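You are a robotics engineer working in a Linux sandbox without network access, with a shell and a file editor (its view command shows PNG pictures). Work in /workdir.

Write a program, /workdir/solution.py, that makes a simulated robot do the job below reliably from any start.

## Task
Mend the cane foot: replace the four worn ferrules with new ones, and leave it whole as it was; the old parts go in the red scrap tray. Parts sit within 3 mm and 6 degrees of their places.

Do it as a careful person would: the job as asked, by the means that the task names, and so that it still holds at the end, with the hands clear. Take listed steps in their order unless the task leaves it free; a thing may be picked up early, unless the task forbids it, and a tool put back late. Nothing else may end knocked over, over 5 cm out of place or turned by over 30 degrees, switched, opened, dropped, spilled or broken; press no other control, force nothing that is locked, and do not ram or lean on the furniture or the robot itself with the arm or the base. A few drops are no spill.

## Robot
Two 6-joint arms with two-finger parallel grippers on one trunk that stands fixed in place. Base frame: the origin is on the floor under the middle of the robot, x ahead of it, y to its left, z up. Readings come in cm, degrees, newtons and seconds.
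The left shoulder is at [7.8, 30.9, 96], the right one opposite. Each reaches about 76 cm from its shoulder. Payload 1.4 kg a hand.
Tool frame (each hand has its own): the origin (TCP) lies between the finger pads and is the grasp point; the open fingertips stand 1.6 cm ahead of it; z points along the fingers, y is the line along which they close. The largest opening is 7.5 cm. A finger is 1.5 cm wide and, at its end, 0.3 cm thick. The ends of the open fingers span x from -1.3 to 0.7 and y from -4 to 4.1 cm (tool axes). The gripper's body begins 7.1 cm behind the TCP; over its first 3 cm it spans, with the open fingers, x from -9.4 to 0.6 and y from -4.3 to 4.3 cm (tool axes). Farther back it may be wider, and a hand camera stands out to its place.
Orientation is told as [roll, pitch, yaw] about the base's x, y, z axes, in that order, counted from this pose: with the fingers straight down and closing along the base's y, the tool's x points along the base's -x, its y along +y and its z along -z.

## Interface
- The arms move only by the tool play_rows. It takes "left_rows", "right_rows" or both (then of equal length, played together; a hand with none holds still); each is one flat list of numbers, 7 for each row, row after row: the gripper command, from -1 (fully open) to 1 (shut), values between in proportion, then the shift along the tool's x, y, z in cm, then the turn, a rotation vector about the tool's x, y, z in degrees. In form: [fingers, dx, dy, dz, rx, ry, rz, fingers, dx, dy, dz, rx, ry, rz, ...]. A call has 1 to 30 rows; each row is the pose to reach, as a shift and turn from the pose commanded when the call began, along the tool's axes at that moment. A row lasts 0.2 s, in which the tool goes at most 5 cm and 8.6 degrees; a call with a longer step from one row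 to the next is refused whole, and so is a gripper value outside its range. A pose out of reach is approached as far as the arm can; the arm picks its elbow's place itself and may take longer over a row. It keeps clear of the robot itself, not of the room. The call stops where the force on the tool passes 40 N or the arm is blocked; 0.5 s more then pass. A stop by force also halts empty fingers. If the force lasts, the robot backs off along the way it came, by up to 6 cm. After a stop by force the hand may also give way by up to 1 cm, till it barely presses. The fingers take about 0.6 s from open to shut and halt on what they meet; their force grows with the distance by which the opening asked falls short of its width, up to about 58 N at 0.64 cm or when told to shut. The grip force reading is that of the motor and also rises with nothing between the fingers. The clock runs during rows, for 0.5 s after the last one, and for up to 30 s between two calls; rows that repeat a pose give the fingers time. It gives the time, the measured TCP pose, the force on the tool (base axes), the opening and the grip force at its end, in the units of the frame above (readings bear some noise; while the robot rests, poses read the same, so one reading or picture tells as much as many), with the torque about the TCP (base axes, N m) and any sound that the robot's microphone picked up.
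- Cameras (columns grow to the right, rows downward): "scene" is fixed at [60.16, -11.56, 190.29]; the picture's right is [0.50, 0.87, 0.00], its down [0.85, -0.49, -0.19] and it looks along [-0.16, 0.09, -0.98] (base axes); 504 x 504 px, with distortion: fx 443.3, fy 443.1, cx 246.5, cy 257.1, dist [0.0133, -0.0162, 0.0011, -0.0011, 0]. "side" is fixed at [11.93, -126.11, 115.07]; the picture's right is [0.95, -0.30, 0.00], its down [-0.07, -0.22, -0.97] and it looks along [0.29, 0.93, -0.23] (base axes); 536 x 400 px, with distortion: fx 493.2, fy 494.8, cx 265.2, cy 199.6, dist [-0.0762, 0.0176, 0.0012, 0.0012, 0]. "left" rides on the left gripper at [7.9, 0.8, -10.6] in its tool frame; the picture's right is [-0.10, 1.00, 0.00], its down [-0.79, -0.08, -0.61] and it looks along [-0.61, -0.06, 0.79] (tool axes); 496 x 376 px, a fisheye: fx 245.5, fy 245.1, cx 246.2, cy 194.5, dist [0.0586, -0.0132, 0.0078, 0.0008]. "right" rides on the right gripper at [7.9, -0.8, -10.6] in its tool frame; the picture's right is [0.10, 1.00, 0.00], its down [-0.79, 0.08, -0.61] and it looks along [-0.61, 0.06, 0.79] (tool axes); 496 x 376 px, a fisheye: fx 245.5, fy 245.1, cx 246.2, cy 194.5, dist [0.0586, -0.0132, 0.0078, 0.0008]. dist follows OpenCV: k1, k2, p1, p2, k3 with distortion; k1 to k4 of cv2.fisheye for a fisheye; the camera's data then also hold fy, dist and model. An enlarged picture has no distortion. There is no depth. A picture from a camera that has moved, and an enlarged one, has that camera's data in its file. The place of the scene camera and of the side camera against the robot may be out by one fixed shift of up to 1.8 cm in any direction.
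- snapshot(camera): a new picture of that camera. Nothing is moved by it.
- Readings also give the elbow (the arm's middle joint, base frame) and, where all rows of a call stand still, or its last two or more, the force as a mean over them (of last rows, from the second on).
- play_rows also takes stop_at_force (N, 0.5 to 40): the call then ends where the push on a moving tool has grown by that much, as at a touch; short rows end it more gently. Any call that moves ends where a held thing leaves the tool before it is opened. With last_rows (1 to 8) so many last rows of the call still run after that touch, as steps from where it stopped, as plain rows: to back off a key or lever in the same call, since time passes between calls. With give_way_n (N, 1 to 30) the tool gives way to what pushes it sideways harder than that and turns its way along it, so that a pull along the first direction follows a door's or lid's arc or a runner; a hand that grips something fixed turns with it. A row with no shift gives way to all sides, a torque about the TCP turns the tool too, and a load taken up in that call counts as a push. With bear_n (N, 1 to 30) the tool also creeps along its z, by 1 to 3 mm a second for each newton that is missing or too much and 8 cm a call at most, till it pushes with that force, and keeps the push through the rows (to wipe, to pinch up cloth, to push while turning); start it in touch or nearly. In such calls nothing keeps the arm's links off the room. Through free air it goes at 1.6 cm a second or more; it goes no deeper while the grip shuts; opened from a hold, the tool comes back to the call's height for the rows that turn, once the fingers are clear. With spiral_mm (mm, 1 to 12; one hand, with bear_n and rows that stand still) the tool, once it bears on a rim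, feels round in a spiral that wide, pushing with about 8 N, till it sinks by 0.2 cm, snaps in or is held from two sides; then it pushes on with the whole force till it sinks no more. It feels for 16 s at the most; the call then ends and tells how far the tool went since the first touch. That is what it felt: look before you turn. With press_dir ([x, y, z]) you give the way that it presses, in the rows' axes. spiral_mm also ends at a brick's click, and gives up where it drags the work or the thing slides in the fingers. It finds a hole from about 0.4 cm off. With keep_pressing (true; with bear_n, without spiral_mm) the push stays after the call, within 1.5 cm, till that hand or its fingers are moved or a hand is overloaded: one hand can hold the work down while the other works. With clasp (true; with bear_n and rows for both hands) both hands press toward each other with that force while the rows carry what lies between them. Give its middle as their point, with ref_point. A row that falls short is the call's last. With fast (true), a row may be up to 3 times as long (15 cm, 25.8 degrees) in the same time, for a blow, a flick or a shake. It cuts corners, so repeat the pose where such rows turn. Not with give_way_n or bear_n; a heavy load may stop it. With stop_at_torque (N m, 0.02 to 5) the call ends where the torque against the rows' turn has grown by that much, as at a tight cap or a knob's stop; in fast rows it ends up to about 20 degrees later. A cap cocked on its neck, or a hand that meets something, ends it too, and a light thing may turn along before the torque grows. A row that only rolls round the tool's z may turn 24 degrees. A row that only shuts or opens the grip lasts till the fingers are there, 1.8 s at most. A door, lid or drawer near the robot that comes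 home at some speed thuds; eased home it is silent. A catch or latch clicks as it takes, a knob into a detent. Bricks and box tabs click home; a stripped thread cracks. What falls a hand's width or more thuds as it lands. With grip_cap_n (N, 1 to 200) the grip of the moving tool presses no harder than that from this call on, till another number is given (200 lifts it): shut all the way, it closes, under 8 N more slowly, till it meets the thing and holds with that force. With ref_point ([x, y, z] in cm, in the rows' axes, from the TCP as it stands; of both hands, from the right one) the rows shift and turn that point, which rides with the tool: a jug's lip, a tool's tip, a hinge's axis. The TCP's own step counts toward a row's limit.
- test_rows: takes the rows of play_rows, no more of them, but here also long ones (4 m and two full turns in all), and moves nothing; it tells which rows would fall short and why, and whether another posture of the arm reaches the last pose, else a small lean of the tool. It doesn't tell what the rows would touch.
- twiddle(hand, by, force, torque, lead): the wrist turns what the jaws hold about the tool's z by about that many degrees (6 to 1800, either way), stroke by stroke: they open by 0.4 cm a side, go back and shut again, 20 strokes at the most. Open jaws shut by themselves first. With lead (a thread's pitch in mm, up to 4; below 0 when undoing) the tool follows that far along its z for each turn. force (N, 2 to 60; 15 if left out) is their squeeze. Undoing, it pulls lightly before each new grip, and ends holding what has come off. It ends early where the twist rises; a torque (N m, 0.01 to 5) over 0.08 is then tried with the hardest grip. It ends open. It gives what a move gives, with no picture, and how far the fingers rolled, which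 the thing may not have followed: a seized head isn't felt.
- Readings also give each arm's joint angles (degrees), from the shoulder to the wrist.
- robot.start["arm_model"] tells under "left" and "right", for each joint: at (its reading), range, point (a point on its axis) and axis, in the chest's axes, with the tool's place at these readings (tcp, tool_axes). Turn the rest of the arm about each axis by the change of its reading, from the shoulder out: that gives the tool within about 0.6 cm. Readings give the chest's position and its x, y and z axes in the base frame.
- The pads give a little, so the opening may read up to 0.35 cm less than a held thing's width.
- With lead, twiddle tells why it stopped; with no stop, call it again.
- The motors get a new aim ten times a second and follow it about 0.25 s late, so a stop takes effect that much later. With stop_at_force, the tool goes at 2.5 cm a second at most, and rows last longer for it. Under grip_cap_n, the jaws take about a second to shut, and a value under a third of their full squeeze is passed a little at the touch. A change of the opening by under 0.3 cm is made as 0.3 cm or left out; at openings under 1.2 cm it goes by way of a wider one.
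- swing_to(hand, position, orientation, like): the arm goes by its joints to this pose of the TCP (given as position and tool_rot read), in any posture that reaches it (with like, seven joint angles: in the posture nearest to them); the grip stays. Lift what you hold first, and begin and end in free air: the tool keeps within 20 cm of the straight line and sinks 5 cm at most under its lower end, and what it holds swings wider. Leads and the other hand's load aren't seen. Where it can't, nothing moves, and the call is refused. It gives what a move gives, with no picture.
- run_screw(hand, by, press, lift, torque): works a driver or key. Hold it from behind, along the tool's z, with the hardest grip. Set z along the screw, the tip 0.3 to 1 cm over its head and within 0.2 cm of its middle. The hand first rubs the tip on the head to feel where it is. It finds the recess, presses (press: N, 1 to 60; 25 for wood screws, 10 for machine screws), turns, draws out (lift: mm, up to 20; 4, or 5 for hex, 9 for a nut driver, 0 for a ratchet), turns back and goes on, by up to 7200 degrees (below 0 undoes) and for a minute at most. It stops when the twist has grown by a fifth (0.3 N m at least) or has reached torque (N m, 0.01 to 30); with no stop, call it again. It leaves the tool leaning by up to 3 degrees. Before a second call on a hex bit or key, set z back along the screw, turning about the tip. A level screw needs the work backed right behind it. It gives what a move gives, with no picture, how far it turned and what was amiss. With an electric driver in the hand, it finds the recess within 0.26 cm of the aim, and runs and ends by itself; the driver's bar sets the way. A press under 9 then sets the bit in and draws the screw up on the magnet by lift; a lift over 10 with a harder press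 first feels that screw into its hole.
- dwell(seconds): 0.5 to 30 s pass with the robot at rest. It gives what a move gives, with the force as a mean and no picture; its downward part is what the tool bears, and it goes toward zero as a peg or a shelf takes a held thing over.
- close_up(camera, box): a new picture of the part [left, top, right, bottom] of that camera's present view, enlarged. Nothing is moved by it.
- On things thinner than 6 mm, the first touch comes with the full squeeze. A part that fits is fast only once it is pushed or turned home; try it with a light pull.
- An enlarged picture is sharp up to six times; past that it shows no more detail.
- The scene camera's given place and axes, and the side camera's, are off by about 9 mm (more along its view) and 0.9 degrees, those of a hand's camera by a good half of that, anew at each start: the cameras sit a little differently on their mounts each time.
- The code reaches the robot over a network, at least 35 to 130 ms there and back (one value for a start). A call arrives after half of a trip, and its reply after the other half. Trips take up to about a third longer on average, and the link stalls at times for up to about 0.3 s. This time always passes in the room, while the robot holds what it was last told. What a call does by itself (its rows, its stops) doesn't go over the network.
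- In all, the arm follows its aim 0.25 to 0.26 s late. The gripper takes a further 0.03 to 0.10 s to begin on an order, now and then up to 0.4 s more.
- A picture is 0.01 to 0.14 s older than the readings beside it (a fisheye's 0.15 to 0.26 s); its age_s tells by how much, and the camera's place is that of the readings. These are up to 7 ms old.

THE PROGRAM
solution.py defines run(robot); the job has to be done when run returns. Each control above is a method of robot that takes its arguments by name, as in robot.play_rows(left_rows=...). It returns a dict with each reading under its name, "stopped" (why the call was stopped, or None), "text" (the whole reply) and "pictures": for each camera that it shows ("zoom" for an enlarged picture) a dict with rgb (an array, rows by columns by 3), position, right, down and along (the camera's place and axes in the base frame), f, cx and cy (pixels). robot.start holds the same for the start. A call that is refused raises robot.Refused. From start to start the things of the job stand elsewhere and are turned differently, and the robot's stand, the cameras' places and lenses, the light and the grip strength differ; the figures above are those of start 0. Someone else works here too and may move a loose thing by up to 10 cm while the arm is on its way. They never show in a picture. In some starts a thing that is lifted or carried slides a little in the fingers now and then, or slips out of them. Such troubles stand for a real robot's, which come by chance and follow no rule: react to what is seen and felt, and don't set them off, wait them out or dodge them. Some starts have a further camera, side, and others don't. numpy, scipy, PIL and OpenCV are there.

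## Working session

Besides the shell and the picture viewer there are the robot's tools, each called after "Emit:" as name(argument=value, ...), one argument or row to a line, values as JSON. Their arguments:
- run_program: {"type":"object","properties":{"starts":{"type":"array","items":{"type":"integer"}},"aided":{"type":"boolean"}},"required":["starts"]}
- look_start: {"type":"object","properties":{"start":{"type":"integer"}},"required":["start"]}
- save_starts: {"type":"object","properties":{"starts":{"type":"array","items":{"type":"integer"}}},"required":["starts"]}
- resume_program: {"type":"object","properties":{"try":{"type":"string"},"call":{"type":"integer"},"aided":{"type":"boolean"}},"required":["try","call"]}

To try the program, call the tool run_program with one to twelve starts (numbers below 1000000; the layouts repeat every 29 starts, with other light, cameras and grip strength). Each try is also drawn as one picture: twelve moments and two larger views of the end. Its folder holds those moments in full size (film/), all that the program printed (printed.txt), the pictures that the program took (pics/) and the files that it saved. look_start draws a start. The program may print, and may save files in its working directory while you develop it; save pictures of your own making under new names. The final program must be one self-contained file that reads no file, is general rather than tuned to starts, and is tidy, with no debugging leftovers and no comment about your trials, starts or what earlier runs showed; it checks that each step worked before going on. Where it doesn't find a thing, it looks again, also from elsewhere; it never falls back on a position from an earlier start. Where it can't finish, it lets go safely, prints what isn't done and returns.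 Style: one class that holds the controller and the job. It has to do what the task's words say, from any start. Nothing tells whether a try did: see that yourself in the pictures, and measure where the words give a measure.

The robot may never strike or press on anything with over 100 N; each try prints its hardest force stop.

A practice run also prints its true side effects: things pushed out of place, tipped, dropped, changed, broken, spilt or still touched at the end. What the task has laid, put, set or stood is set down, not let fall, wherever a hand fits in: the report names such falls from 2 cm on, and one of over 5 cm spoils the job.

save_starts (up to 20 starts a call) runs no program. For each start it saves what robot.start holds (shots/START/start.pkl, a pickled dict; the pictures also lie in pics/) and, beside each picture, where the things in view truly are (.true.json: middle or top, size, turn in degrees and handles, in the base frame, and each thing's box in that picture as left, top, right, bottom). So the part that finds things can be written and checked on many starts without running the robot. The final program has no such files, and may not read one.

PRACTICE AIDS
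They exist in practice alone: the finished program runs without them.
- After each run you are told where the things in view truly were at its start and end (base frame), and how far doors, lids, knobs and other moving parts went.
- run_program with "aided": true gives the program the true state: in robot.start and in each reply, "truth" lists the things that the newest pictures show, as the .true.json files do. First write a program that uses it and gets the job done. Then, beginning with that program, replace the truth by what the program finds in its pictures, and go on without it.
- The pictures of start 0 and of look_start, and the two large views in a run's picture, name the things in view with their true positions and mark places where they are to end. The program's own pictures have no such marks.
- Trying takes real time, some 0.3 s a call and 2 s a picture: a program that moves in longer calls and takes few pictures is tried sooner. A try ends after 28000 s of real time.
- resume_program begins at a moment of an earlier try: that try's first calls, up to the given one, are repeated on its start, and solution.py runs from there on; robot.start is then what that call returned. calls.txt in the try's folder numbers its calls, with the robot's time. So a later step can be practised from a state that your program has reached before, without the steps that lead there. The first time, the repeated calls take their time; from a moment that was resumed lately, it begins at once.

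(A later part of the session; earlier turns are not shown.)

View /workdir/dev/m1.png

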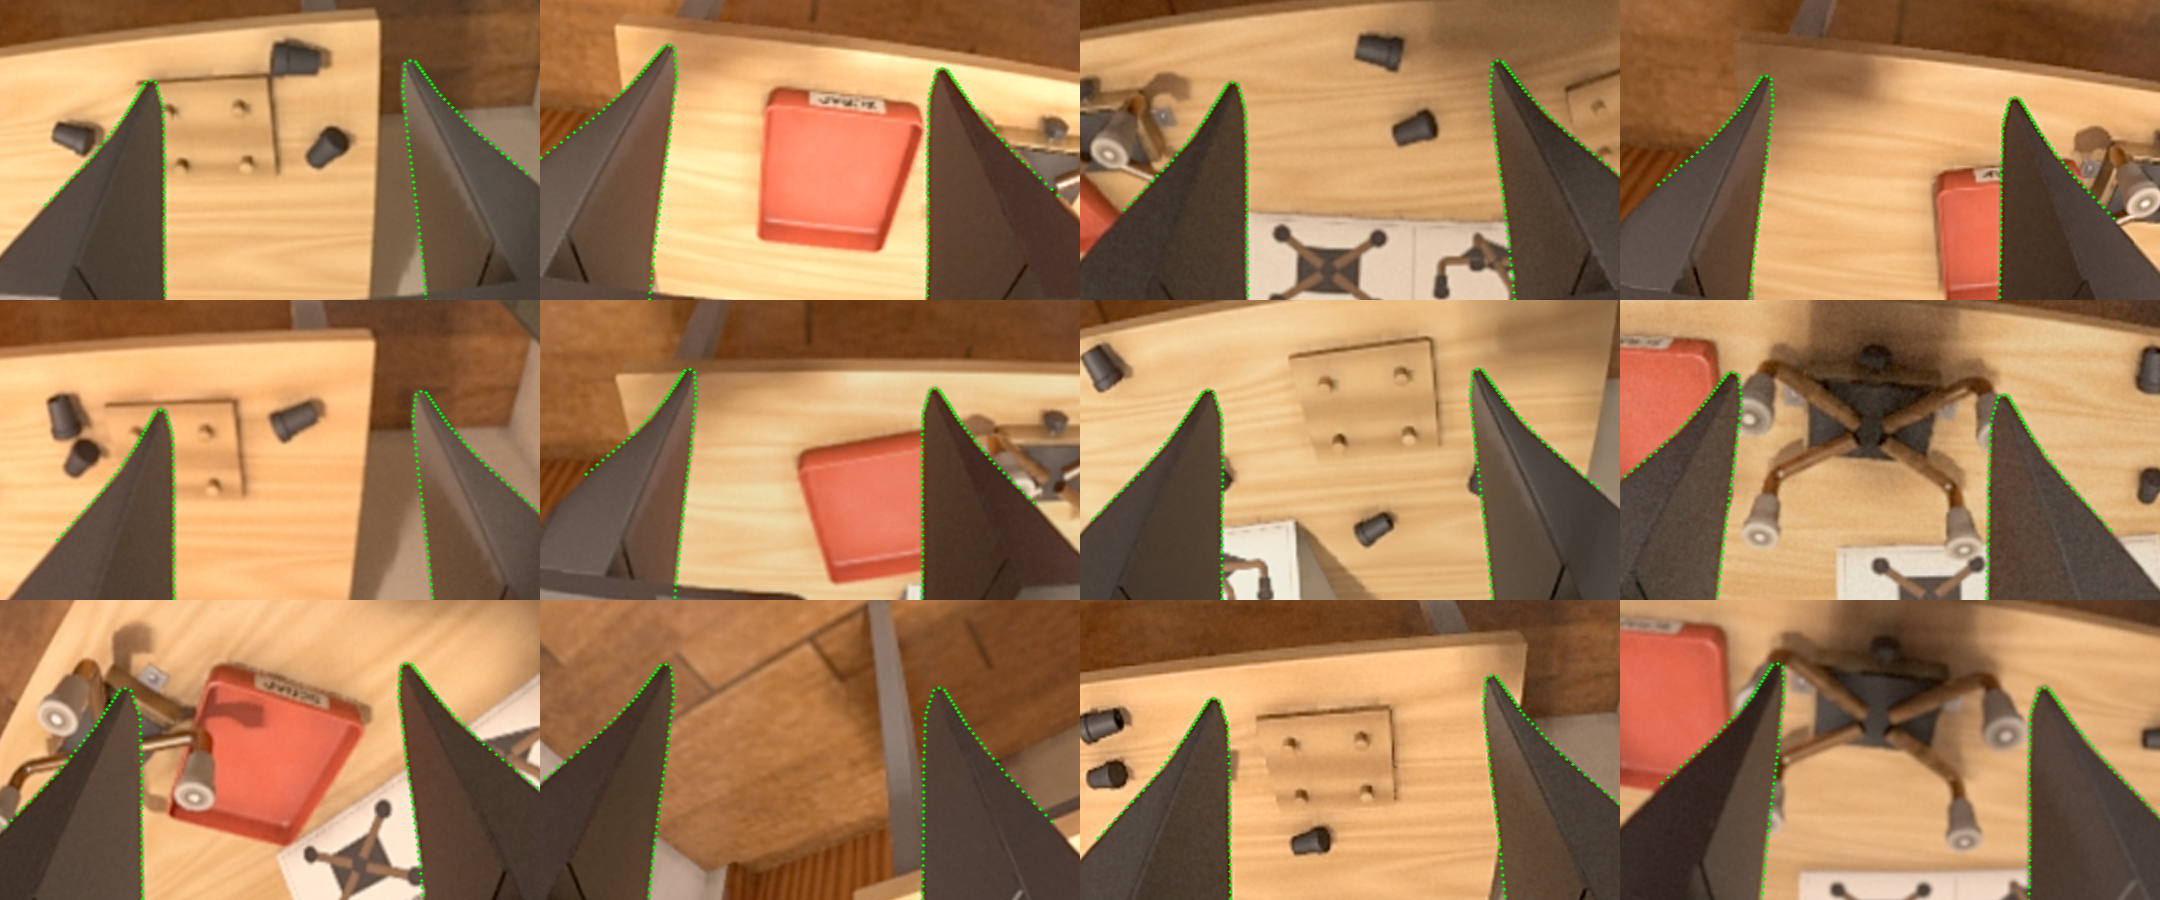

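```bash
cd /workdir; ls; ls dev src runs; cat src/a_geom.py
```

```text
dev
pics
runs
shots
solution.py
src
start0
dev:
a1.py
a2.py
a3.py
a4.py
a5.py
a6.py
a7.py
base0.py
cam0.py
e1.py
e2.py
e3.py
kin.py
m1.png
m2.png
m3.png
mont.py
sum.py
vis.py

runs:
003_start0
004_start0
005_start0
006_start0

src:
a_geom.py
"""Mend a four-legged cane foot: pull off the worn ferrules, scrap them, push on new ones.

Lengths are in cm and angles in radians, unless a name or comment says degrees.
A ferrule's axis points from its open mouth to its head.
"""
from types import SimpleNamespace as Record

import cv2
import numpy as np
from scipy.optimize import least_squares
from scipy.spatial.transform import Rotation

HANDS = ("left", "right")
UP = np.array([0.0, 0.0, 1.0])
FINGERS_DOWN = np.diag([-1.0, 1.0, -1.0])
rad = np.radians

# The parts. A solid is a list of convex pieces, each a list of (radius, place along the axis).
FERRULE = ([(1.2, -2.0), (1.4, 0.85)], [(1.4, 0.85), (1.6, 1.05), (1.6, 1.85), (1.45, 2.0)])
ROD = ([(0.8, -3.6), (0.8, 0.0)],)      # the straight end of a leg, from its top down


# ---------------------------------------------------------------- geometry

def unit(v):
    v = np.asarray(v, float)
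    return v / (np.linalg.norm(v, axis=-1, keepdims=True) + 1e-12)


def turn(vector):
    """Rotation matrices of rotation vectors."""
    vector = np.asarray(vector, float)
    return Rotation.from_rotvec(vector.reshape(-1, 3)).as_matrix().reshape(vector.shape[:-1] + (3, 3))


def turn_vector(matrix):
    return Rotation.from_matrix(matrix).as_rotvec()


def turn_between(a, b):
    """The smallest rotation that takes direction a to direction b."""
    return turn(unit(np.cross(a, b)) * angle_between(a, b))


def angle_between(a, b):
    return np.arccos(np.clip(np.sum(unit(a) * unit(b), axis=-1), -1, 1))


def frame_along(axis):
    """A rotation whose third column is the axis."""
    first = unit(np.cross(UP if abs(axis[2]) < 0.9 else [1.0, 0, 0], axis))
    return np.stack([first, np.cross(axis, first), axis], axis=1)


def heading(angle):
    angle = np.asarray(angle, float)
    return np.stack([np.cos(angle), np.sin(angle), 0 * angle], axis=-1)


def tool_rotation(azimuth, tilt, lean=0.0):
    """Fingers pointing down, tipped by tilt toward the azimuth, then leant sideways about that direction."""
    azimuth, tilt, lean = (np.asarray(a, float)[..., None] for a in np.broadcast_arrays(azimuth, tilt, lean))
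    return turn(azimuth * UP) @ turn(lean * [1, 0, 0]) @ turn(tilt * [0, -1, 0]) @ FINGERS_DOWN


def grid(*values):
    """Every combination of the values, as one flat array for each."""
    return [a.ravel() for a in np.meshgrid(*values, indexing="ij")]


# ---------------------------------------------------------------- cameras

def view_of(picture):
    u, _, v = np.linalg.svd(np.array([picture["right"], picture["down"], picture["along"]], float).T)
    return Record(rgb=np.asarray(picture["rgb"]), pos=np.array(picture["position"], float), rot=u @ v,
                  f=np.array([picture["f"], picture.get("fy", picture["f"])], float),
                  c=np.array([picture["cx"], picture["cy"]], float),
                  model=picture.get("model"), dist=picture.get("dist"), slopes={})


def distort(view, xy):
    """From the ideal image plane to the lens's."""
    r2 = np.sum(xy ** 2, axis=-1, keepdims=True)
    if view.model == "fisheye":
        r = np.sqrt(r2) + 1e-9
        t = np.arctan(r)
        return xy * t / r * np.polyval([*view.dist[::-1], 1.0], t * t)
    if view.model == "radial":
        k1, k2, p1, p2, k3 = view.dist
        r2 = np.minimum(r2, 1.5)
        slant = 2 * (xy[..., :1] * p2 + xy[..., 1:] * p1)
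        return xy * (np.polyval([k3, k2, k1, 1.0], r2) + slant) + r2 * [p2, p1]
    return xy


def project(view, points):
    local = (np.asarray(points, float) - view.pos) @ view.rot
    return distort(view, local[..., :2] / np.maximum(local[..., 2:], 1e-3)) * view.f + view.c


def on_level(view, pixels, height):
    """Where the rays through these pixels meet a level plane."""
    goal = (np.asarray(pixels, float) - view.c) / view.f
    xy = goal.copy()
    for _ in range(20):
        xy = xy + (goal - distort(view, xy))
    ray = np.concatenate([xy, np.ones_like(xy[..., :1])], axis=-1) @ view.rot.T
    return view.pos + ray * (height - view.pos[2]) / ray[..., 2:]


def in_picture(view, pixels, margin=2):
    height, width = view.rgb.shape[:2]
    return np.all((pixels > margin) & (pixels < np.array([width, height]) - 1 - margin), axis=-1)


def sample(image, pixels):
    """Interpolated values of an image at an array of pixels."""
    flat = np.asarray(pixels, np.float32).reshape(-1, 2)
    padded = np.resize(flat, (-(-len(flat) // 1000), 1000, 2))
    values = cv2.remap(image, padded, None, cv2.INTER_LINEAR, borderMode=cv2.BORDER_CONSTANT)
    return values.reshape((-1,) + image.shape[2:])[:len(flat)].reshape(pixels.shape[:-1] + image.shape[2:])


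def tones(rgb):
    """Log brightness, and warmth (log of red over blue), which shadows hardly lower."""
    rgb = rgb.astype(np.float32) + 10
    return np.dstack([np.log(rgb.mean(axis=2)), np.log(rgb[..., 0] / rgb[..., 2])])


# ---------------------------------------------------------------- fitting outlines to pictures

def solid_outline(solid, count=130, floor=-np.inf):
    """An outline function for a turned solid: points on its silhouette, and outward normals in the picture.

    Whatever lies lower along the axis than floor is left out."""
    angles = np.linspace(0, 2 * np.pi, 96, endpoint=False)
    pieces = [np.concatenate([r * heading(angles) + s * UP for r, s in rings]) for rings in solid]

    def outline(view, pos, rot):
        hulls = []
        for piece in pieces:
            pixels = project(view, pos + piece @ rot.T)
            order = cv2.convexHull(pixels.astype(np.float32), returnPoints=False).ravel()
            order = np.append(order, order[0])
            hulls.append((piece[order], pixels[order]))
        spacing = sum(np.linalg.norm(np.diff(p, axis=0), axis=1).sum() for _, p in hulls) / count
        points, normals = [], []
        for k, (corners, pixels) in enumerate(hulls):
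            steps = np.diff(pixels, axis=0)
            run = np.r_[0, np.cumsum(np.linalg.norm(steps, axis=1))]
            at = np.arange(spacing / 2, run[-1], spacing)
            side = np.searchsorted(run, at) - 1
            part = ((at - run[side]) / (run[side + 1] - run[side]))[:, None]
            point = corners[side] + part * (corners[side + 1] - corners[side])
            pixel = pixels[side] + part * steps[side]
            normal = unit(steps[side, ::-1] * [1, -1])
            normal *= np.sign(np.sum(normal * (pixel - pixels.mean(axis=0)), axis=1))[:, None]
            keep = point[:, 2] > floor
            for _, other in hulls[:k] + hulls[k + 1:]:
                other = other.astype(np.float32)
                keep &= [cv2.pointPolygonTest(other, (float(u), float(v)), True) < -1 for u, v in pixel]
            points.append(point[keep])
            normals.append(normal[keep])
        return pos + np.concatenate(points) @ rot.T, np.concatenate(normals)

    return outline


def line_outline(lines, spacing=0.2):
    """An outline function for fixed polylines; outward is to the left of their way in the picture."""
    starts, ways = [], []
    for line in lines:
        for a, b in zip(line[:-1], line[1:]):
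            count = max(1, round(np.linalg.norm(b - a) / spacing))
            starts += [a + (b - a) * (k + 0.5) / count for k in range(count)]
            ways += [unit(b - a)] * count
    starts, ways = np.array(starts), np.array(ways)

    def outline(view, pos, rot):
        points = pos + starts @ rot.T
        along = project(view, points + 0.01 * ways @ rot.T) - project(view, points)
        return points, unit(along[:, ::-1] * [1, -1])

    return outline


def edge_strength(view, pixels, normals, blur, shade):
    """How much the picture looks like the rim of a thing of that shade at each pixel, from about 0 to 1."""
    blur = 2 ** (round(2 * np.log2(blur)) / 2)
    if blur not in view.slopes:
        smooth = cv2.GaussianBlur(tones(view.rgb), (0, 0), blur) * np.float32(2.5 * blur / 8)
        view.slopes[blur] = np.dstack([cv2.Sobel(smooth, -1, 1, 0), cv2.Sobel(smooth, -1, 0, 1)])
    slopes = sample(view.slopes[blur], pixels)
    nx, ny = normals[:, :1].astype(np.float32), normals[:, 1:].astype(np.float32)
    across = slopes[..., :2] * nx + slopes[..., 2:] * ny
    along = np.abs(slopes[..., :2] * ny - slopes[..., 2:] * nx)
    light, warm = across[..., 0], across[..., 1]
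    if shade == "black":
        step = light + 1.5 * warm
    elif shade == "grey":
        step = np.abs(light) + np.maximum(2.5 * warm, -warm)
    else:
        step = 1.5 * np.abs(light) + 1.5 * np.abs(warm)
    return np.maximum(np.tanh((step - 0.7 * (along[..., 0] + along[..., 1])) / 0.6), -0.2)


def linearise(view, outline, pos, rot, basis, hidden):
    """The outline's visible pixels, their normals, and how they move with each column of the basis."""
    points, normals = outline(view, pos, rot)
    pixels = project(view, points)
    seen = in_picture(view, pixels, 3)
    if hidden is not None:
        seen &= sample(hidden, pixels) < 0.5
    points, normals, pixels = points[seen], normals[seen], pixels[seen]
    moves = basis[:3].T[:, None] + np.cross(basis[3:].T[:, None], points - pos)
    return pixels, normals, (project(view, points + 0.01 * moves) - pixels) / 0.01, seen.mean()


def fit_outline(view, outline, pos, rot, spread, lean, shade, hidden=None, tries=3):
    """The pose near (pos, rot) at which the outline best follows the picture's edges.

    spread (cm) and lean (radians) tell how unsure the given pose is along and about the base axes.
    hidden masks what covers the thing. The result's score is about 1 for a crisp, whole outline."""
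    rng = np.random.default_rng(0)
    basis = np.diag(np.r_[np.broadcast_to(spread, 3), np.broadcast_to(lean, 3)])

    def posed(z):
        change = basis @ z
        return pos + change[:3], turn(change[3:]) @ rot

    def search(z, offsets, blur):
        pixels, normals, motion, _ = linearise(view, outline, *posed(z), basis, hidden)
        if len(pixels) < 12:
            return z + offsets, np.full(len(offsets), -1.0), np.zeros((len(offsets), 2))
        some = slice(None, None, max(1, len(pixels) // 50))
        moved = (offsets @ motion[:, some].reshape(6, -1)).reshape(len(offsets), -1, 2)
        score = edge_strength(view, pixels[some] + moved, normals[some], blur, shade).mean(axis=1)
        return z + offsets, score - 0.006 * np.sum((z + offsets) ** 2, axis=1), moved.mean(axis=1)

    pixels, _, motion, _ = linearise(view, outline, pos, rot, basis, hidden)
    best = Record(pos=pos, rot=rot, score=0.0, rank=-1.0, seen=0.0)
    if len(pixels) < 12:
        return best
    reach = np.sqrt(np.mean(np.sum(motion ** 2, axis=2), axis=1)) + 1e-6
    coarse = float(np.clip(reach.max() / 7, 1.5, np.ptp(pixels, axis=0).max() / 18 + 1.5))
    wide = np.where(reach > 0.6 * reach.max(), 1.5, 0.9)
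    zs, scores, shifts = search(np.zeros(6), rng.normal(size=(7000, 6)) * wide, coarse)
    for _ in range(tries):
        first = int(np.argmax(scores))
        scores[np.linalg.norm(shifts - shifts[first], axis=1) < 3 * coarse] = -9
        z, cloud = zs[first], np.diag(np.minimum(1.0, 2.5 * coarse / reach))
        for blur in np.geomspace(coarse, 1.4, 5):
            tried, score, _ = search(z, rng.normal(size=(500, len(cloud))) @ cloud, blur)
            elite = tried[np.argsort(-score)[:25]]
            z = elite[:8].mean(axis=0)
            cloud = np.vstack([(elite - z) / 4, np.diag(np.minimum(0.3, 0.3 * blur / reach))])
        for width in (4.0, 3.0, 2.0, 2.0):
            z = z + snap_to_edges(view, *linearise(view, outline, *posed(z), basis, hidden)[:3], z, width, shade)
        pixels, normals, _, seen = linearise(view, outline, *posed(z), basis, hidden)
        if len(pixels) >= 12:
            score = float(edge_strength(view, pixels, normals, 1.4, shade).mean())
            if score - 0.004 * z @ z > best.rank:
                best = Record(pos=posed(z)[0], rot=posed(z)[1], score=score, rank=score - 0.004 * z @ z, seen=seen)
    return best


def snap_to_edges(view, pixels, normals, motion, z, width, shade):
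    """One least-squares step that lays the outline on the nearest edges, to a fraction of a pixel."""
    if len(pixels) < 12:
        return np.zeros(6)
    offsets = np.arange(-width - 1, width + 1.01, 0.5)
    line = pixels + offsets[:, None, None] * normals
    smooth = cv2.GaussianBlur(view.rgb.astype(np.float32), (0, 0), 1.0)
    slope = np.linalg.norm(sample(smooth, line + 0.5 * normals) - sample(smooth, line - 0.5 * normals), axis=2)
    peak = np.argmax(slope[1:-1] * np.exp(-0.5 * (offsets[1:-1, None] / width) ** 2), axis=0) + 1
    column = np.arange(len(pixels))
    before, top, after = (slope[peak + k, column] for k in (-1, 0, 1))
    found = offsets[peak] + 0.5 * np.clip((after - before) / (2 * (2 * top - before - after) + 1e-6), -1, 1)
    trust = np.clip(edge_strength(view, line[peak, column], normals, 1.4, shade), 0, 1) * 40 / len(pixels)
    trust *= top >= np.maximum(before, after) - 0.5
    slopes = np.sum(motion * normals, axis=2).T
    step = np.zeros(6)
    for scale in (width, width / 2, width / 3, width / 3):
        weight = 4 * trust / (1 + ((found - slopes @ step) / scale) ** 2) ** 2
        step = np.linalg.solve(slopes.T * weight @ slopes + np.eye(6), slopes.T @ (weight * found) - z)
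    return step
```

```bash
cd /workdir; cat dev/base0.py; cat dev/vis.py; cat dev/sum.py; cat dev/mont.py
```

```text
import numpy as np, pickle, cv2
from scipy.spatial.transform import Rotation as Rot
R0=np.diag([-1.,1,-1])
def rv(v): return cv2.Rodrigues(np.asarray(v,float))[0]
def lg(R): return Rot.from_matrix(R).as_rotvec()
def tool(az,t): return rv([0,0,np.radians(az)])@rv([0,-np.radians(t),0])@R0
class Arm:
    def __init__(s,m,chest):
        k=[i for i in range(7) if np.linalg.norm(m['axis'][i])>.5]
        s.k=k
        s.q0=np.radians(np.array(m['at'])[k]); s.lim=np.radians(np.array(m['range'])[k])
        s.pt=np.array(m['point'])[k]+chest; s.ax=np.array(m['axis'])[k]; s.ax/=np.linalg.norm(s.ax,axis=1)[:,None]
        s.p=np.array(m['tcp'])+chest; s.R=Rot.from_matrix(np.array(m['tool_axes']).T).as_matrix()
    def fk(s,q,jac=False):
        R=np.eye(3);t=np.zeros(3);A=[];P=[]
        for i in range(6):
            A.append(R@s.ax[i]);P.append(R@s.pt[i]+t)
            r=rv(s.ax[i]*(q[i]-s.q0[i]))
            t=t+R@(s.pt[i]-r@s.pt[i]);R=R@r
        p=R@s.p+t
        if jac:
            A=np.array(A);P=np.array(P)
            return p,R@s.R,np.vstack([np.cross(A,p-P).T,A.T]),P
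        return p,R@s.R
    def ik(s,p,R,q):
        q=q.copy()
        for i in range(80):
            pp,RR,J,_=s.fk(q,True)
            e=np.r_[p-pp,20*lg(R@RR.T)];J=J.copy();J[3:]*=20
            if np.linalg.norm(e)<.003: return q
            d=np.linalg.solve(J.T@J+1*np.eye(6),J.T@e)
            q=np.clip(q+d*min(1,.5/abs(d).max()),s.lim[:,0],s.lim[:,1])
        return None
class B:
    def __init__(s,robot):
        s.r=robot; s.last=robot.start; s.log=[]
        st=robot.start
        if 'arm_model' not in st: st=pickle.load(open('/workdir/shots/0/start.pkl','rb'))
        s.arm={h:Arm(st['arm_model'][h],np.array(st['chest position'])) for h in('left','right')}
        s.cmd={h:s.pose(h) for h in s.arm}; s.g={h:-1 for h in s.arm}
    def pose(s,h):
        return np.array(s.last[h+'_position']),Rot.from_euler('xyz',s.last[h+'_tool_rot'],degrees=True).as_matrix()@R0
    def q(s,h): return np.radians(np.array(s.last[h+'_joint angles'])[s.arm[h].k])
    def play(s,h,poses,g=None,**kw):
        if g is not None: s.g[h]=g
        for i in range(0,len(poses),30):
            p0,Rc=s.cmd[h];rows=[]
            for p,R in poses[i:i+30]: rows+=[s.g[h],*(Rc.T@(p-p0)),*np.degrees(lg(Rc.T@R))]
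            r=s.r.play_rows(**{h+'_rows':[float(x) for x in rows]},**kw); s.last=r
            s.cmd[h]=poses[i:i+30][-1]
            s.log.append(('play',h,s.cmd[h],{k:v for k,v in r.items() if k!='pictures'}))
            if r['stopped']:
                print('STOP',r['stopped']); s.cmd[h]=s.pose(h); break
        return r
    def line(s,h,p,R=None,step=3,g=None,hold=0,**kw):
        p0,Rc=s.cmd[h]; R=Rc if R is None else R; p=np.array(p,float); w=lg(Rc.T@R)
        n=int(max(np.linalg.norm(p-p0)/step,np.degrees(np.linalg.norm(w))/7))+1
        return s.play(h,[(p0+(p-p0)*k/n,Rc@rv(w*k/n)) for k in range(1,n+1)]+[(p,R)]*hold,g,**kw)
    def snap(s,c,box=None,tag=''):
        r=s.r.snapshot(camera=c) if box is None else s.r.close_up(camera=c,box=box)
        p=list(r['pictures'].values())[0]
        s.log.append(('pic',c,tag,p,{h:(s.pose(h),s.q(h)) for h in s.arm},r.get('truth')))
        return p
    def show(s,h,tag=''):
        p,R=s.pose(h);c=s.cmd[h]
        print(tag,h,'p',p.round(2),'err',(p-c[0]).round(2),'rot',np.degrees(lg(R@c[1].T)).round(1),'F',s.last[h+'_force'],'w',s.last[h+'_gripper_width'],s.last[h+'_finger_force'],'q',np.degrees(s.q(h)).round(1))
    def save(s): pickle.dump(s.log,open('log.pkl','wb'))
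import sys,pickle,time
sys.path.insert(0,'/workdir/src')
from a_geom import *
np.set_printoptions(suppress=True,linewidth=200,precision=2)
def draw(view,items,scale=1,gamma=.7,crop=None):
    im=(255*(view.rgb/255.)**gamma).astype(np.uint8)
    im=cv2.resize(im,None,fx=scale,fy=scale,interpolation=cv2.INTER_CUBIC)
    for o,pos,rot,col in items:
        P,n=o(view,pos,rot)
        for u in (project(view,P)+.5)*scale-.5: cv2.circle(im,tuple(int(round(v*8)) for v in np.clip(u,-1e4,1e4)),8,col,-1,cv2.LINE_AA,3)
    if crop: im=im[int(crop[1]*scale):int(crop[3]*scale),int(crop[0]*scale):int(crop[2]*scale)]
    return im
def sheet(ims,cols,out='/workdir/dev/m1.png'):
    h=max(i.shape[0] for i in ims);w=max(i.shape[1] for i in ims);rows=-(-len(ims)//cols)
    M=np.zeros((rows*h,cols*w,3),np.uint8)
    for k,i in enumerate(ims): M[k//cols*h:k//cols*h+i.shape[0],k%cols*w:k%cols*w+i.shape[1]]=i
    cv2.imwrite(out,M[...,::-1])
def label(im,t,y=14):
    cv2.putText(im,t,(3,y),0,.45,(0,0,0),3);cv2.putText(im,t,(3,y),0,.45,(255,255,0),1);return im
import json,pickle,glob,numpy as np,sys
def truth(s):
    th={}
    for f in glob.glob(f'/workdir/shots/{s}/pics/*.true.json'):
        for t in json.load(open(f))['things']:
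            th[(t['name'],tuple(t.get('centre',t.get('top'))))]=t
    return [th[k] for k in sorted(th)]
if __name__=='__main__':
  for s in range(int(sys.argv[1]),int(sys.argv[2])):
    d=pickle.load(open(f'shots/{s}/start.pkl','rb'))
    T=truth(s)
    w=[t for t in T if t['name']=='worn ferrule']
    print(s,'side' in d['pictures'],'cane',np.mean([t['centre'] for t in w],0).round(1),len(w),w[0]['yaw'],'tray',[(t['top'],t['yaw']) for t in T if t['name']=='red scrap tray'],'peg',[t['centre'][:2] for t in T if t['name']=='peg board'])
    print('     ',[(*t['centre'],t['tilt']) for t in T if t['name']=='new ferrule'], [t['name'] for t in T if t['name'] not in('new ferrule','worn ferrule','red scrap tray','scrap tray','peg board')])
import sys
from PIL import Image
def mont(files,out,cols,scale=1.0):
    ims=[Image.open(f).convert('RGB') for f in files]
    ims=[i.resize((int(i.width*scale),int(i.height*scale)),Image.LANCZOS) for i in ims]
    w=max(i.width for i in ims);h=max(i.height for i in ims)
    rows=(len(ims)+cols-1)//cols
    M=Image.new('RGB',(w*cols,h*rows))
    for k,i in enumerate(ims): M.paste(i,(k%cols*w,k//cols*h))
    M.save(out)
if __name__=='__main__':
    mont(sys.argv[4:],sys.argv[1],int(sys.argv[2]),float(sys.argv[3]))
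```

View /workdir/start0/pics/000_scene.png

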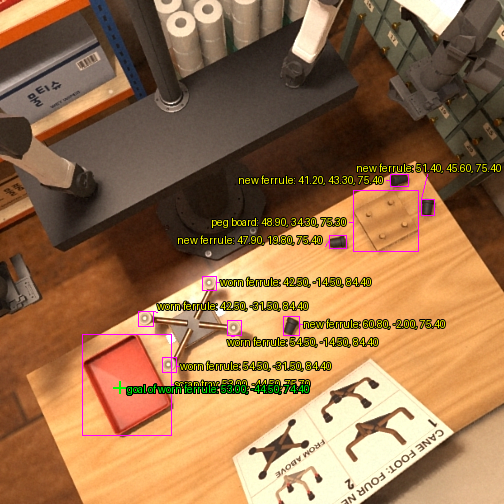

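View /workdir/start0/pics/000_side.png

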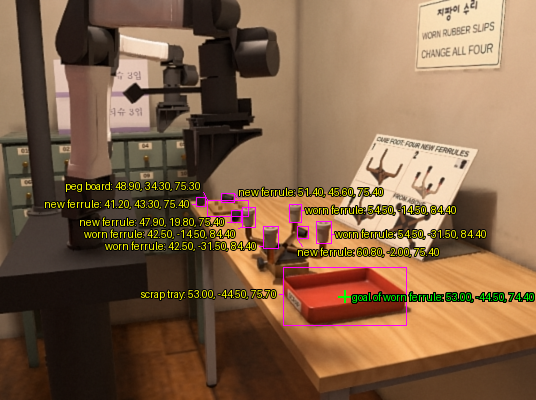

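```bash
cd /workdir; python dev/sum.py 0 29; cat dev/e3.py; ls runs/006_start0 runs/006_start0/pics runs/005_start0/pics runs/004_start0/pics
```

```text
0 True cane [ 48.5 -23.   84.4] 4 -90.0 tray [([53.0, -44.5, 74.4], -90.0)] peg [[48.9, 34.3]]
      [(41.2, 43.3, 75.4, 82), (47.9, 19.8, 75.4, 82), (51.4, 45.6, 75.4, 82), (60.8, -2.0, 75.4, 82)] []
1 True cane [ 48.5 -13.   84.4] 4 -90.0 tray [([58.4, -27.1, 74.4], -76.0)] peg [[52.4, 42.8]]
      [(42.3, 17.0, 75.4, 82), (44.5, 47.8, 76.1, 112), (51.6, 19.8, 75.4, 82), (53.4, 54.0, 75.4, 82)] []
2 True cane [ 48.5 -23.   84.4] 4 -90.0 tray [([55.7, -40.3, 74.4], 102.0)] peg [[50.0, 32.0]]
      [(44.4, 21.5, 75.4, 82), (45.6, 43.8, 75.4, 82), (49.9, 21.8, 75.4, 82), (54.9, 5.7, 75.4, 82)] []
3 True cane [ 48.5 -23.   84.4] 4 -90.0 tray [([53.0, -44.5, 74.4], -90.0)] peg [[49.6, 27.6]]
      [(41.2, 3.0, 75.4, 82), (56.1, 9.9, 75.4, 81), (59.6, 38.6, 75.4, 82), (66.9, 26.0, 75.4, 81)] []
4 True cane [50.6 18.  84.4] 4 -45.0 tray [([56.1, 31.7, 74.4], -115.0)] peg [[15.0, 52.3]]
      [(8.9, 57.0, 76.0, 59), (22.0, 45.8, 75.4, 81), (23.6, 62.5, 75.4, 82), (28.9, 29.8, 75.4, 82)] ['cane leaflet']
5 True cane [ 48.5 -13.   84.4] 4 -90.0 tray [([53.0, -34.5, 74.4], -90.0)] peg [[50.0, 42.0]]
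      [(42.4, 20.1, 75.4, 81), (49.2, 17.6, 75.4, 82), (49.3, 30.5, 75.4, 82), (61.1, 38.4, 75.4, 82)] []
6 True cane [ 48.5 -23.   84.4] 4 -90.0 tray [([61.7, -37.8, 74.4], 1.0)] peg [[58.9, 31.6]]
      [(49.0, 36.2, 75.4, 82), (49.3, 43.7, 75.4, 82), (49.7, 23.7, 75.4, 82), (51.8, 0.0, 75.4, 82)] []
7 True cane [ 48.5 -23.   84.4] 4 -90.0 tray [([53.0, -44.5, 74.4], -90.0)] peg [[50.0, 32.0]]
      [(40.2, 34.6, 75.4, 81), (41.9, 22.7, 75.4, 82), (53.0, 1.6, 75.4, 82), (60.0, 16.1, 75.4, 82)] []
8 True cane [ 48.5 -23.   84.4] 4 -90.0 tray [([53.0, -44.5, 74.4], -90.0)] peg [[50.0, 32.0]]
      [(44.2, 2.9, 75.4, 82), (49.3, 19.0, 75.4, 82), (59.8, 38.5, 75.4, 82), (60.9, 11.4, 75.4, 81)] []
9 True cane [ 48.5 -23.   84.4] 4 -90.0 tray [([60.3, -38.1, 74.4], 65.0)] peg []
      [(47.3, 19.7, 75.4, 82), (52.1, 22.3, 75.4, 82), (53.7, 6.3, 75.4, 81), (58.5, 32.3, 76.6, 82)] []
10 True cane [ 48.5 -18.   84.4] 4 -90.0 tray [([55.7, -33.0, 74.4], -79.0)] peg [[50.2, 40.9]]
      [(41.3, 26.4, 75.4, 82), (54.9, 11.9, 75.4, 82), (55.5, 27.6, 75.4, 81), (59.8, 45.7, 75.4, 82)] []
11 True cane [ 43.5 -48.   84.4] 4 -90.0 tray [([48.0, -69.5, 74.4], -90.0)] peg [[47.0, 5.8]]
      [(35.5, -17.8, 75.4, 82), (45.8, 19.5, 75.4, 82), (47.1, 2.8, 76.6, 82), (58.4, 4.1, 75.4, 81)] []
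12 True cane [ 48.5 -23.   84.4] 4 -90.0 tray [([57.9, -40.0, 74.4], -114.0)] peg [[53.5, 29.1]]
      [(44.4, 44.6, 75.4, 82), (46.1, 23.8, 76.0, 180), (47.0, 4.4, 75.4, 82), (63.8, 3.3, 75.4, 82)] []
13 True cane [ 48.5 -23.   84.4] 4 -90.0 tray [([56.5, -39.1, 74.4], -45.0)] peg [[49.2, 34.5]]
      [(45.4, 25.7, 75.4, 81), (51.1, 3.0, 75.4, 82), (53.8, 22.7, 75.4, 82), (61.4, 5.5, 75.4, 82)] []
14 True cane [ 48.5 -23.   84.4] 4 -90.0 tray [([53.0, -44.5, 74.4], -90.0)] peg [[50.0, 32.0]]
      [(44.3, 20.2, 75.4, 82), (45.8, 2.0, 75.4, 82), (47.8, 7.5, 75.4, 82), (61.6, 36.4, 75.4, 82)] []
15 True cane [50.6 11.  84.4] 4 -45.0 tray [([68.9, -1.1, 74.4], -45.0)] peg [[12.7, 50.9]]
      [(13.0, 64.7, 75.4, 82), (26.6, 25.9, 75.4, 81), (29.6, 39.7, 75.4, 82), (36.7, 22.4, 75.4, 82)] ['cane leaflet']
16 True cane [ 48.5 -18.   84.4] 4 -90.0 tray [([61.0, -33.1, 74.4], -79.0)] peg [[54.5, 31.4]]
      [(41.2, 18.4, 75.4, 82), (48.6, 31.1, 76.6, 82), (51.2, 14.6, 75.4, 81), (54.5, 17.8, 75.4, 82)] []
17 True cane [ 48.5 -23.   84.4] 4 -90.0 tray [([59.2, -39.1, 74.4], 86.0)] peg [[48.9, 32.4]]
      [(42.8, 20.9, 75.4, 82), (44.8, 43.2, 75.4, 82), (51.1, 18.7, 75.4, 82), (52.8, 45.1, 75.4, 82)] []
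18 True cane [ 48.5 -23.   84.4] 4 -90.0 tray [([56.2, -40.2, 74.4], 35.0)] peg [[49.6, 27.8]]
      [(42.7, 41.3, 75.4, 82), (53.1, 18.0, 76.0, 180), (55.3, 14.6, 75.4, 82), (61.9, 33.2, 75.4, 82)] []
19 True cane [ 48.5 -23.   84.4] 4 -90.0 tray [([53.8, -41.5, 74.4], -104.0)] peg [[49.2, 32.8]]
      [(41.1, 20.4, 75.4, 82), (47.3, 44.2, 75.4, 81), (57.2, 38.0, 75.4, 82), (62.2, 24.9, 75.4, 82)] []
20 True cane [ 48.5 -23.   84.4] 4 -90.0 tray [([53.0, -44.5, 74.4], -90.0)] peg [[50.2, 29.9]]
      [(39.9, -1.5, 75.4, 82), (55.0, 42.5, 75.4, 82), (57.1, 12.8, 75.4, 82), (57.6, 16.7, 75.4, 82)] []
21 True cane [ 43.5 -13.   84.4] 4 -90.0 tray [([48.9, -30.7, 74.4], 23.0)] peg [[45.0, 42.0]]
      [(42.8, 30.0, 75.4, 82), (43.3, 53.7, 75.4, 82), (48.1, 16.2, 75.4, 82), (55.5, 26.8, 75.4, 82)] []
22 True cane [ 48.5 -23.   84.4] 4 -90.0 tray [([63.1, -35.6, 74.4], -176.0)] peg [[50.0, 32.0]]
      [(46.8, 42.8, 75.4, 82), (52.9, 9.4, 75.4, 82), (53.6, 18.9, 75.4, 82), (63.0, 24.1, 75.4, 82)] []
23 True cane [ 48.5 -23.   84.4] 4 -90.0 tray [([53.0, -44.5, 74.4], -90.0)] peg [[50.0, 32.0]]
      [(41.9, 42.7, 75.4, 82), (45.7, 13.7, 75.4, 82), (57.4, 17.1, 75.4, 82), (63.0, 4.0, 75.4, 82)] []
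24 True cane [ 48.5 -23.   84.4] 4 -90.0 tray [([53.0, -44.5, 74.4], -90.0)] peg [[59.1, 31.1]]
      [(40.7, 35.7, 75.4, 82), (48.4, 41.1, 75.4, 82), (60.5, 26.6, 76.6, 81), (66.8, 24.6, 75.4, 82)] []
25 True cane [ 48.5 -18.   84.4] 4 -90.0 tray [([53.0, -39.5, 74.4], -90.0)] peg [[55.3, 30.9]]
      [(43.3, 48.8, 75.4, 81), (44.5, 29.1, 75.4, 81), (52.7, 17.9, 75.4, 82), (53.5, 9.3, 75.4, 82)] []
26 True cane [ 43.5 -18.   84.4] 4 -90.0 tray [([48.0, -39.5, 74.4], -90.0)] peg [[50.9, 36.7]]
      [(46.4, 11.3, 75.4, 81), (50.6, 41.7, 76.6, 82), (52.9, 17.4, 75.4, 82), (56.3, 24.0, 75.4, 82)] []
27 True cane [ 48.5 -23.   84.4] 4 -90.0 tray [([62.0, -31.4, 74.4], -175.0)] peg [[52.2, 31.4]]
      [(40.4, 31.7, 75.4, 82), (50.3, 39.6, 76.0, 107), (51.8, 9.5, 75.4, 82), (59.0, 12.9, 75.4, 81)] []
28 True cane [ 43.5 -48.   84.4] 4 -90.0 tray [([48.0, -69.5, 74.4], -90.0)] peg [[47.7, 5.5]]
      [(36.8, -17.5, 75.4, 82), (48.4, -22.3, 75.4, 82), (50.4, -7.6, 75.4, 82), (58.4, 18.4, 75.4, 82)] []
def run(robot):
    b=B(robot); h='right'
    def tr(r): 
        t=[t for t in r['truth'] if t['name']=='worn ferrule'];t=min(t,key=lambda t:np.hypot(t['centre'][0]-42.5,t['centre'][1]+31.5));return np.array(t['centre']),t['tilt']
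    b.g[h]=1; b.cmd[h]=(np.array([42.6,-31.7,92.]),tool(0,55))
    r=b.line(h,b.cmd[h][0]+[0,0,-3.0],tool(0,53),step=.5,hold=2)
    for off in [(0,0),(0,.2),(0,.4),(.2,0),(-.2,0),(.4,0),(-.4,0)]:
        for i in range(5):
            c,t=tr(r);e=np.array([42.5+off[0],-31.5+off[1],88.2])-c
            if abs(e[:2]).max()<.06: break
            r=b.line(h,b.cmd[h][0]+e,hold=2)
        print('OFF',off,tr(r));
        top=b.cmd[h][0].copy()
        for i in range(7):
            r=b.line(h,b.cmd[h][0]+[0,0,-.45],hold=1); print('  ',tr(r),r[h+'_force'],round(b.pose(h)[0][2]-b.cmd[h][0][2],2))
        r=b.line(h,top+[0,0,1.5],step=.5,hold=1); r=b.line(h,top,step=.5,hold=1)
    for i in range(5):
        c,t=tr(r);e=np.array([42.5,-31.5,88.2])-c
        if abs(e[:2]).max()<.06: break
        r=b.line(h,b.cmd[h][0]+e,hold=2)
    for i in range(16):
        r=b.line(h,b.cmd[h][0]+[0,0,-.45],hold=1); print('  ',tr(r),r[h+'_force'],round(b.pose(h)[0][2]-b.cmd[h][0][2],2),[k+str(v) for k,v in r.items() if 'sound' in k or 'heard' in k])
        if r['stopped']: break
    print(r['text'])
    b.save()
runs/004_start0/pics:
000_left.json
000_left.png
000_right.json
000_right.png
000_scene.json
000_scene.png
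000_side.json
000_side.png
002_right.json
002_right.png
004_right.json
004_right.png
007_right.json
007_right.png
009_right.json
009_right.png
011_right.json
011_right.png
014_right.json
014_right.png
016_right.json
016_right.png
019_right.json
019_right.png
021_right.json
021_right.png
121_zoom.json
121_zoom.png
123_zoom.json
123_zoom.png
126_zoom.json
126_zoom.png
130_zoom.json
130_zoom.png
132_right.json
132_right.png
134_right.json
134_right.png
136_right.json
136_right.png
139_right.json
139_right.png
141_right.json
141_right.png

runs/005_start0/pics:
000_left.json
000_left.png
000_right.json
000_right.png
000_scene.json
000_scene.png
000_side.json
000_side.png
005_right.json
005_right.png
006_zoom.json
006_zoom.png
008_zoom.json
008_zoom.png
009_zoom.json
009_zoom.png
010_zoom.json
010_zoom.png
012_zoom.json
012_zoom.png
032_right.json
032_right.png
033_zoom.json
033_zoom.png
034_zoom.json
034_zoom.png
035_zoom.json
035_zoom.png

runs/006_start0:
calls.txt
film
film.png
log.pkl
printed.txt
solution.pyls: cannot access 'runs/006_start0/pics': No such file or directory
```

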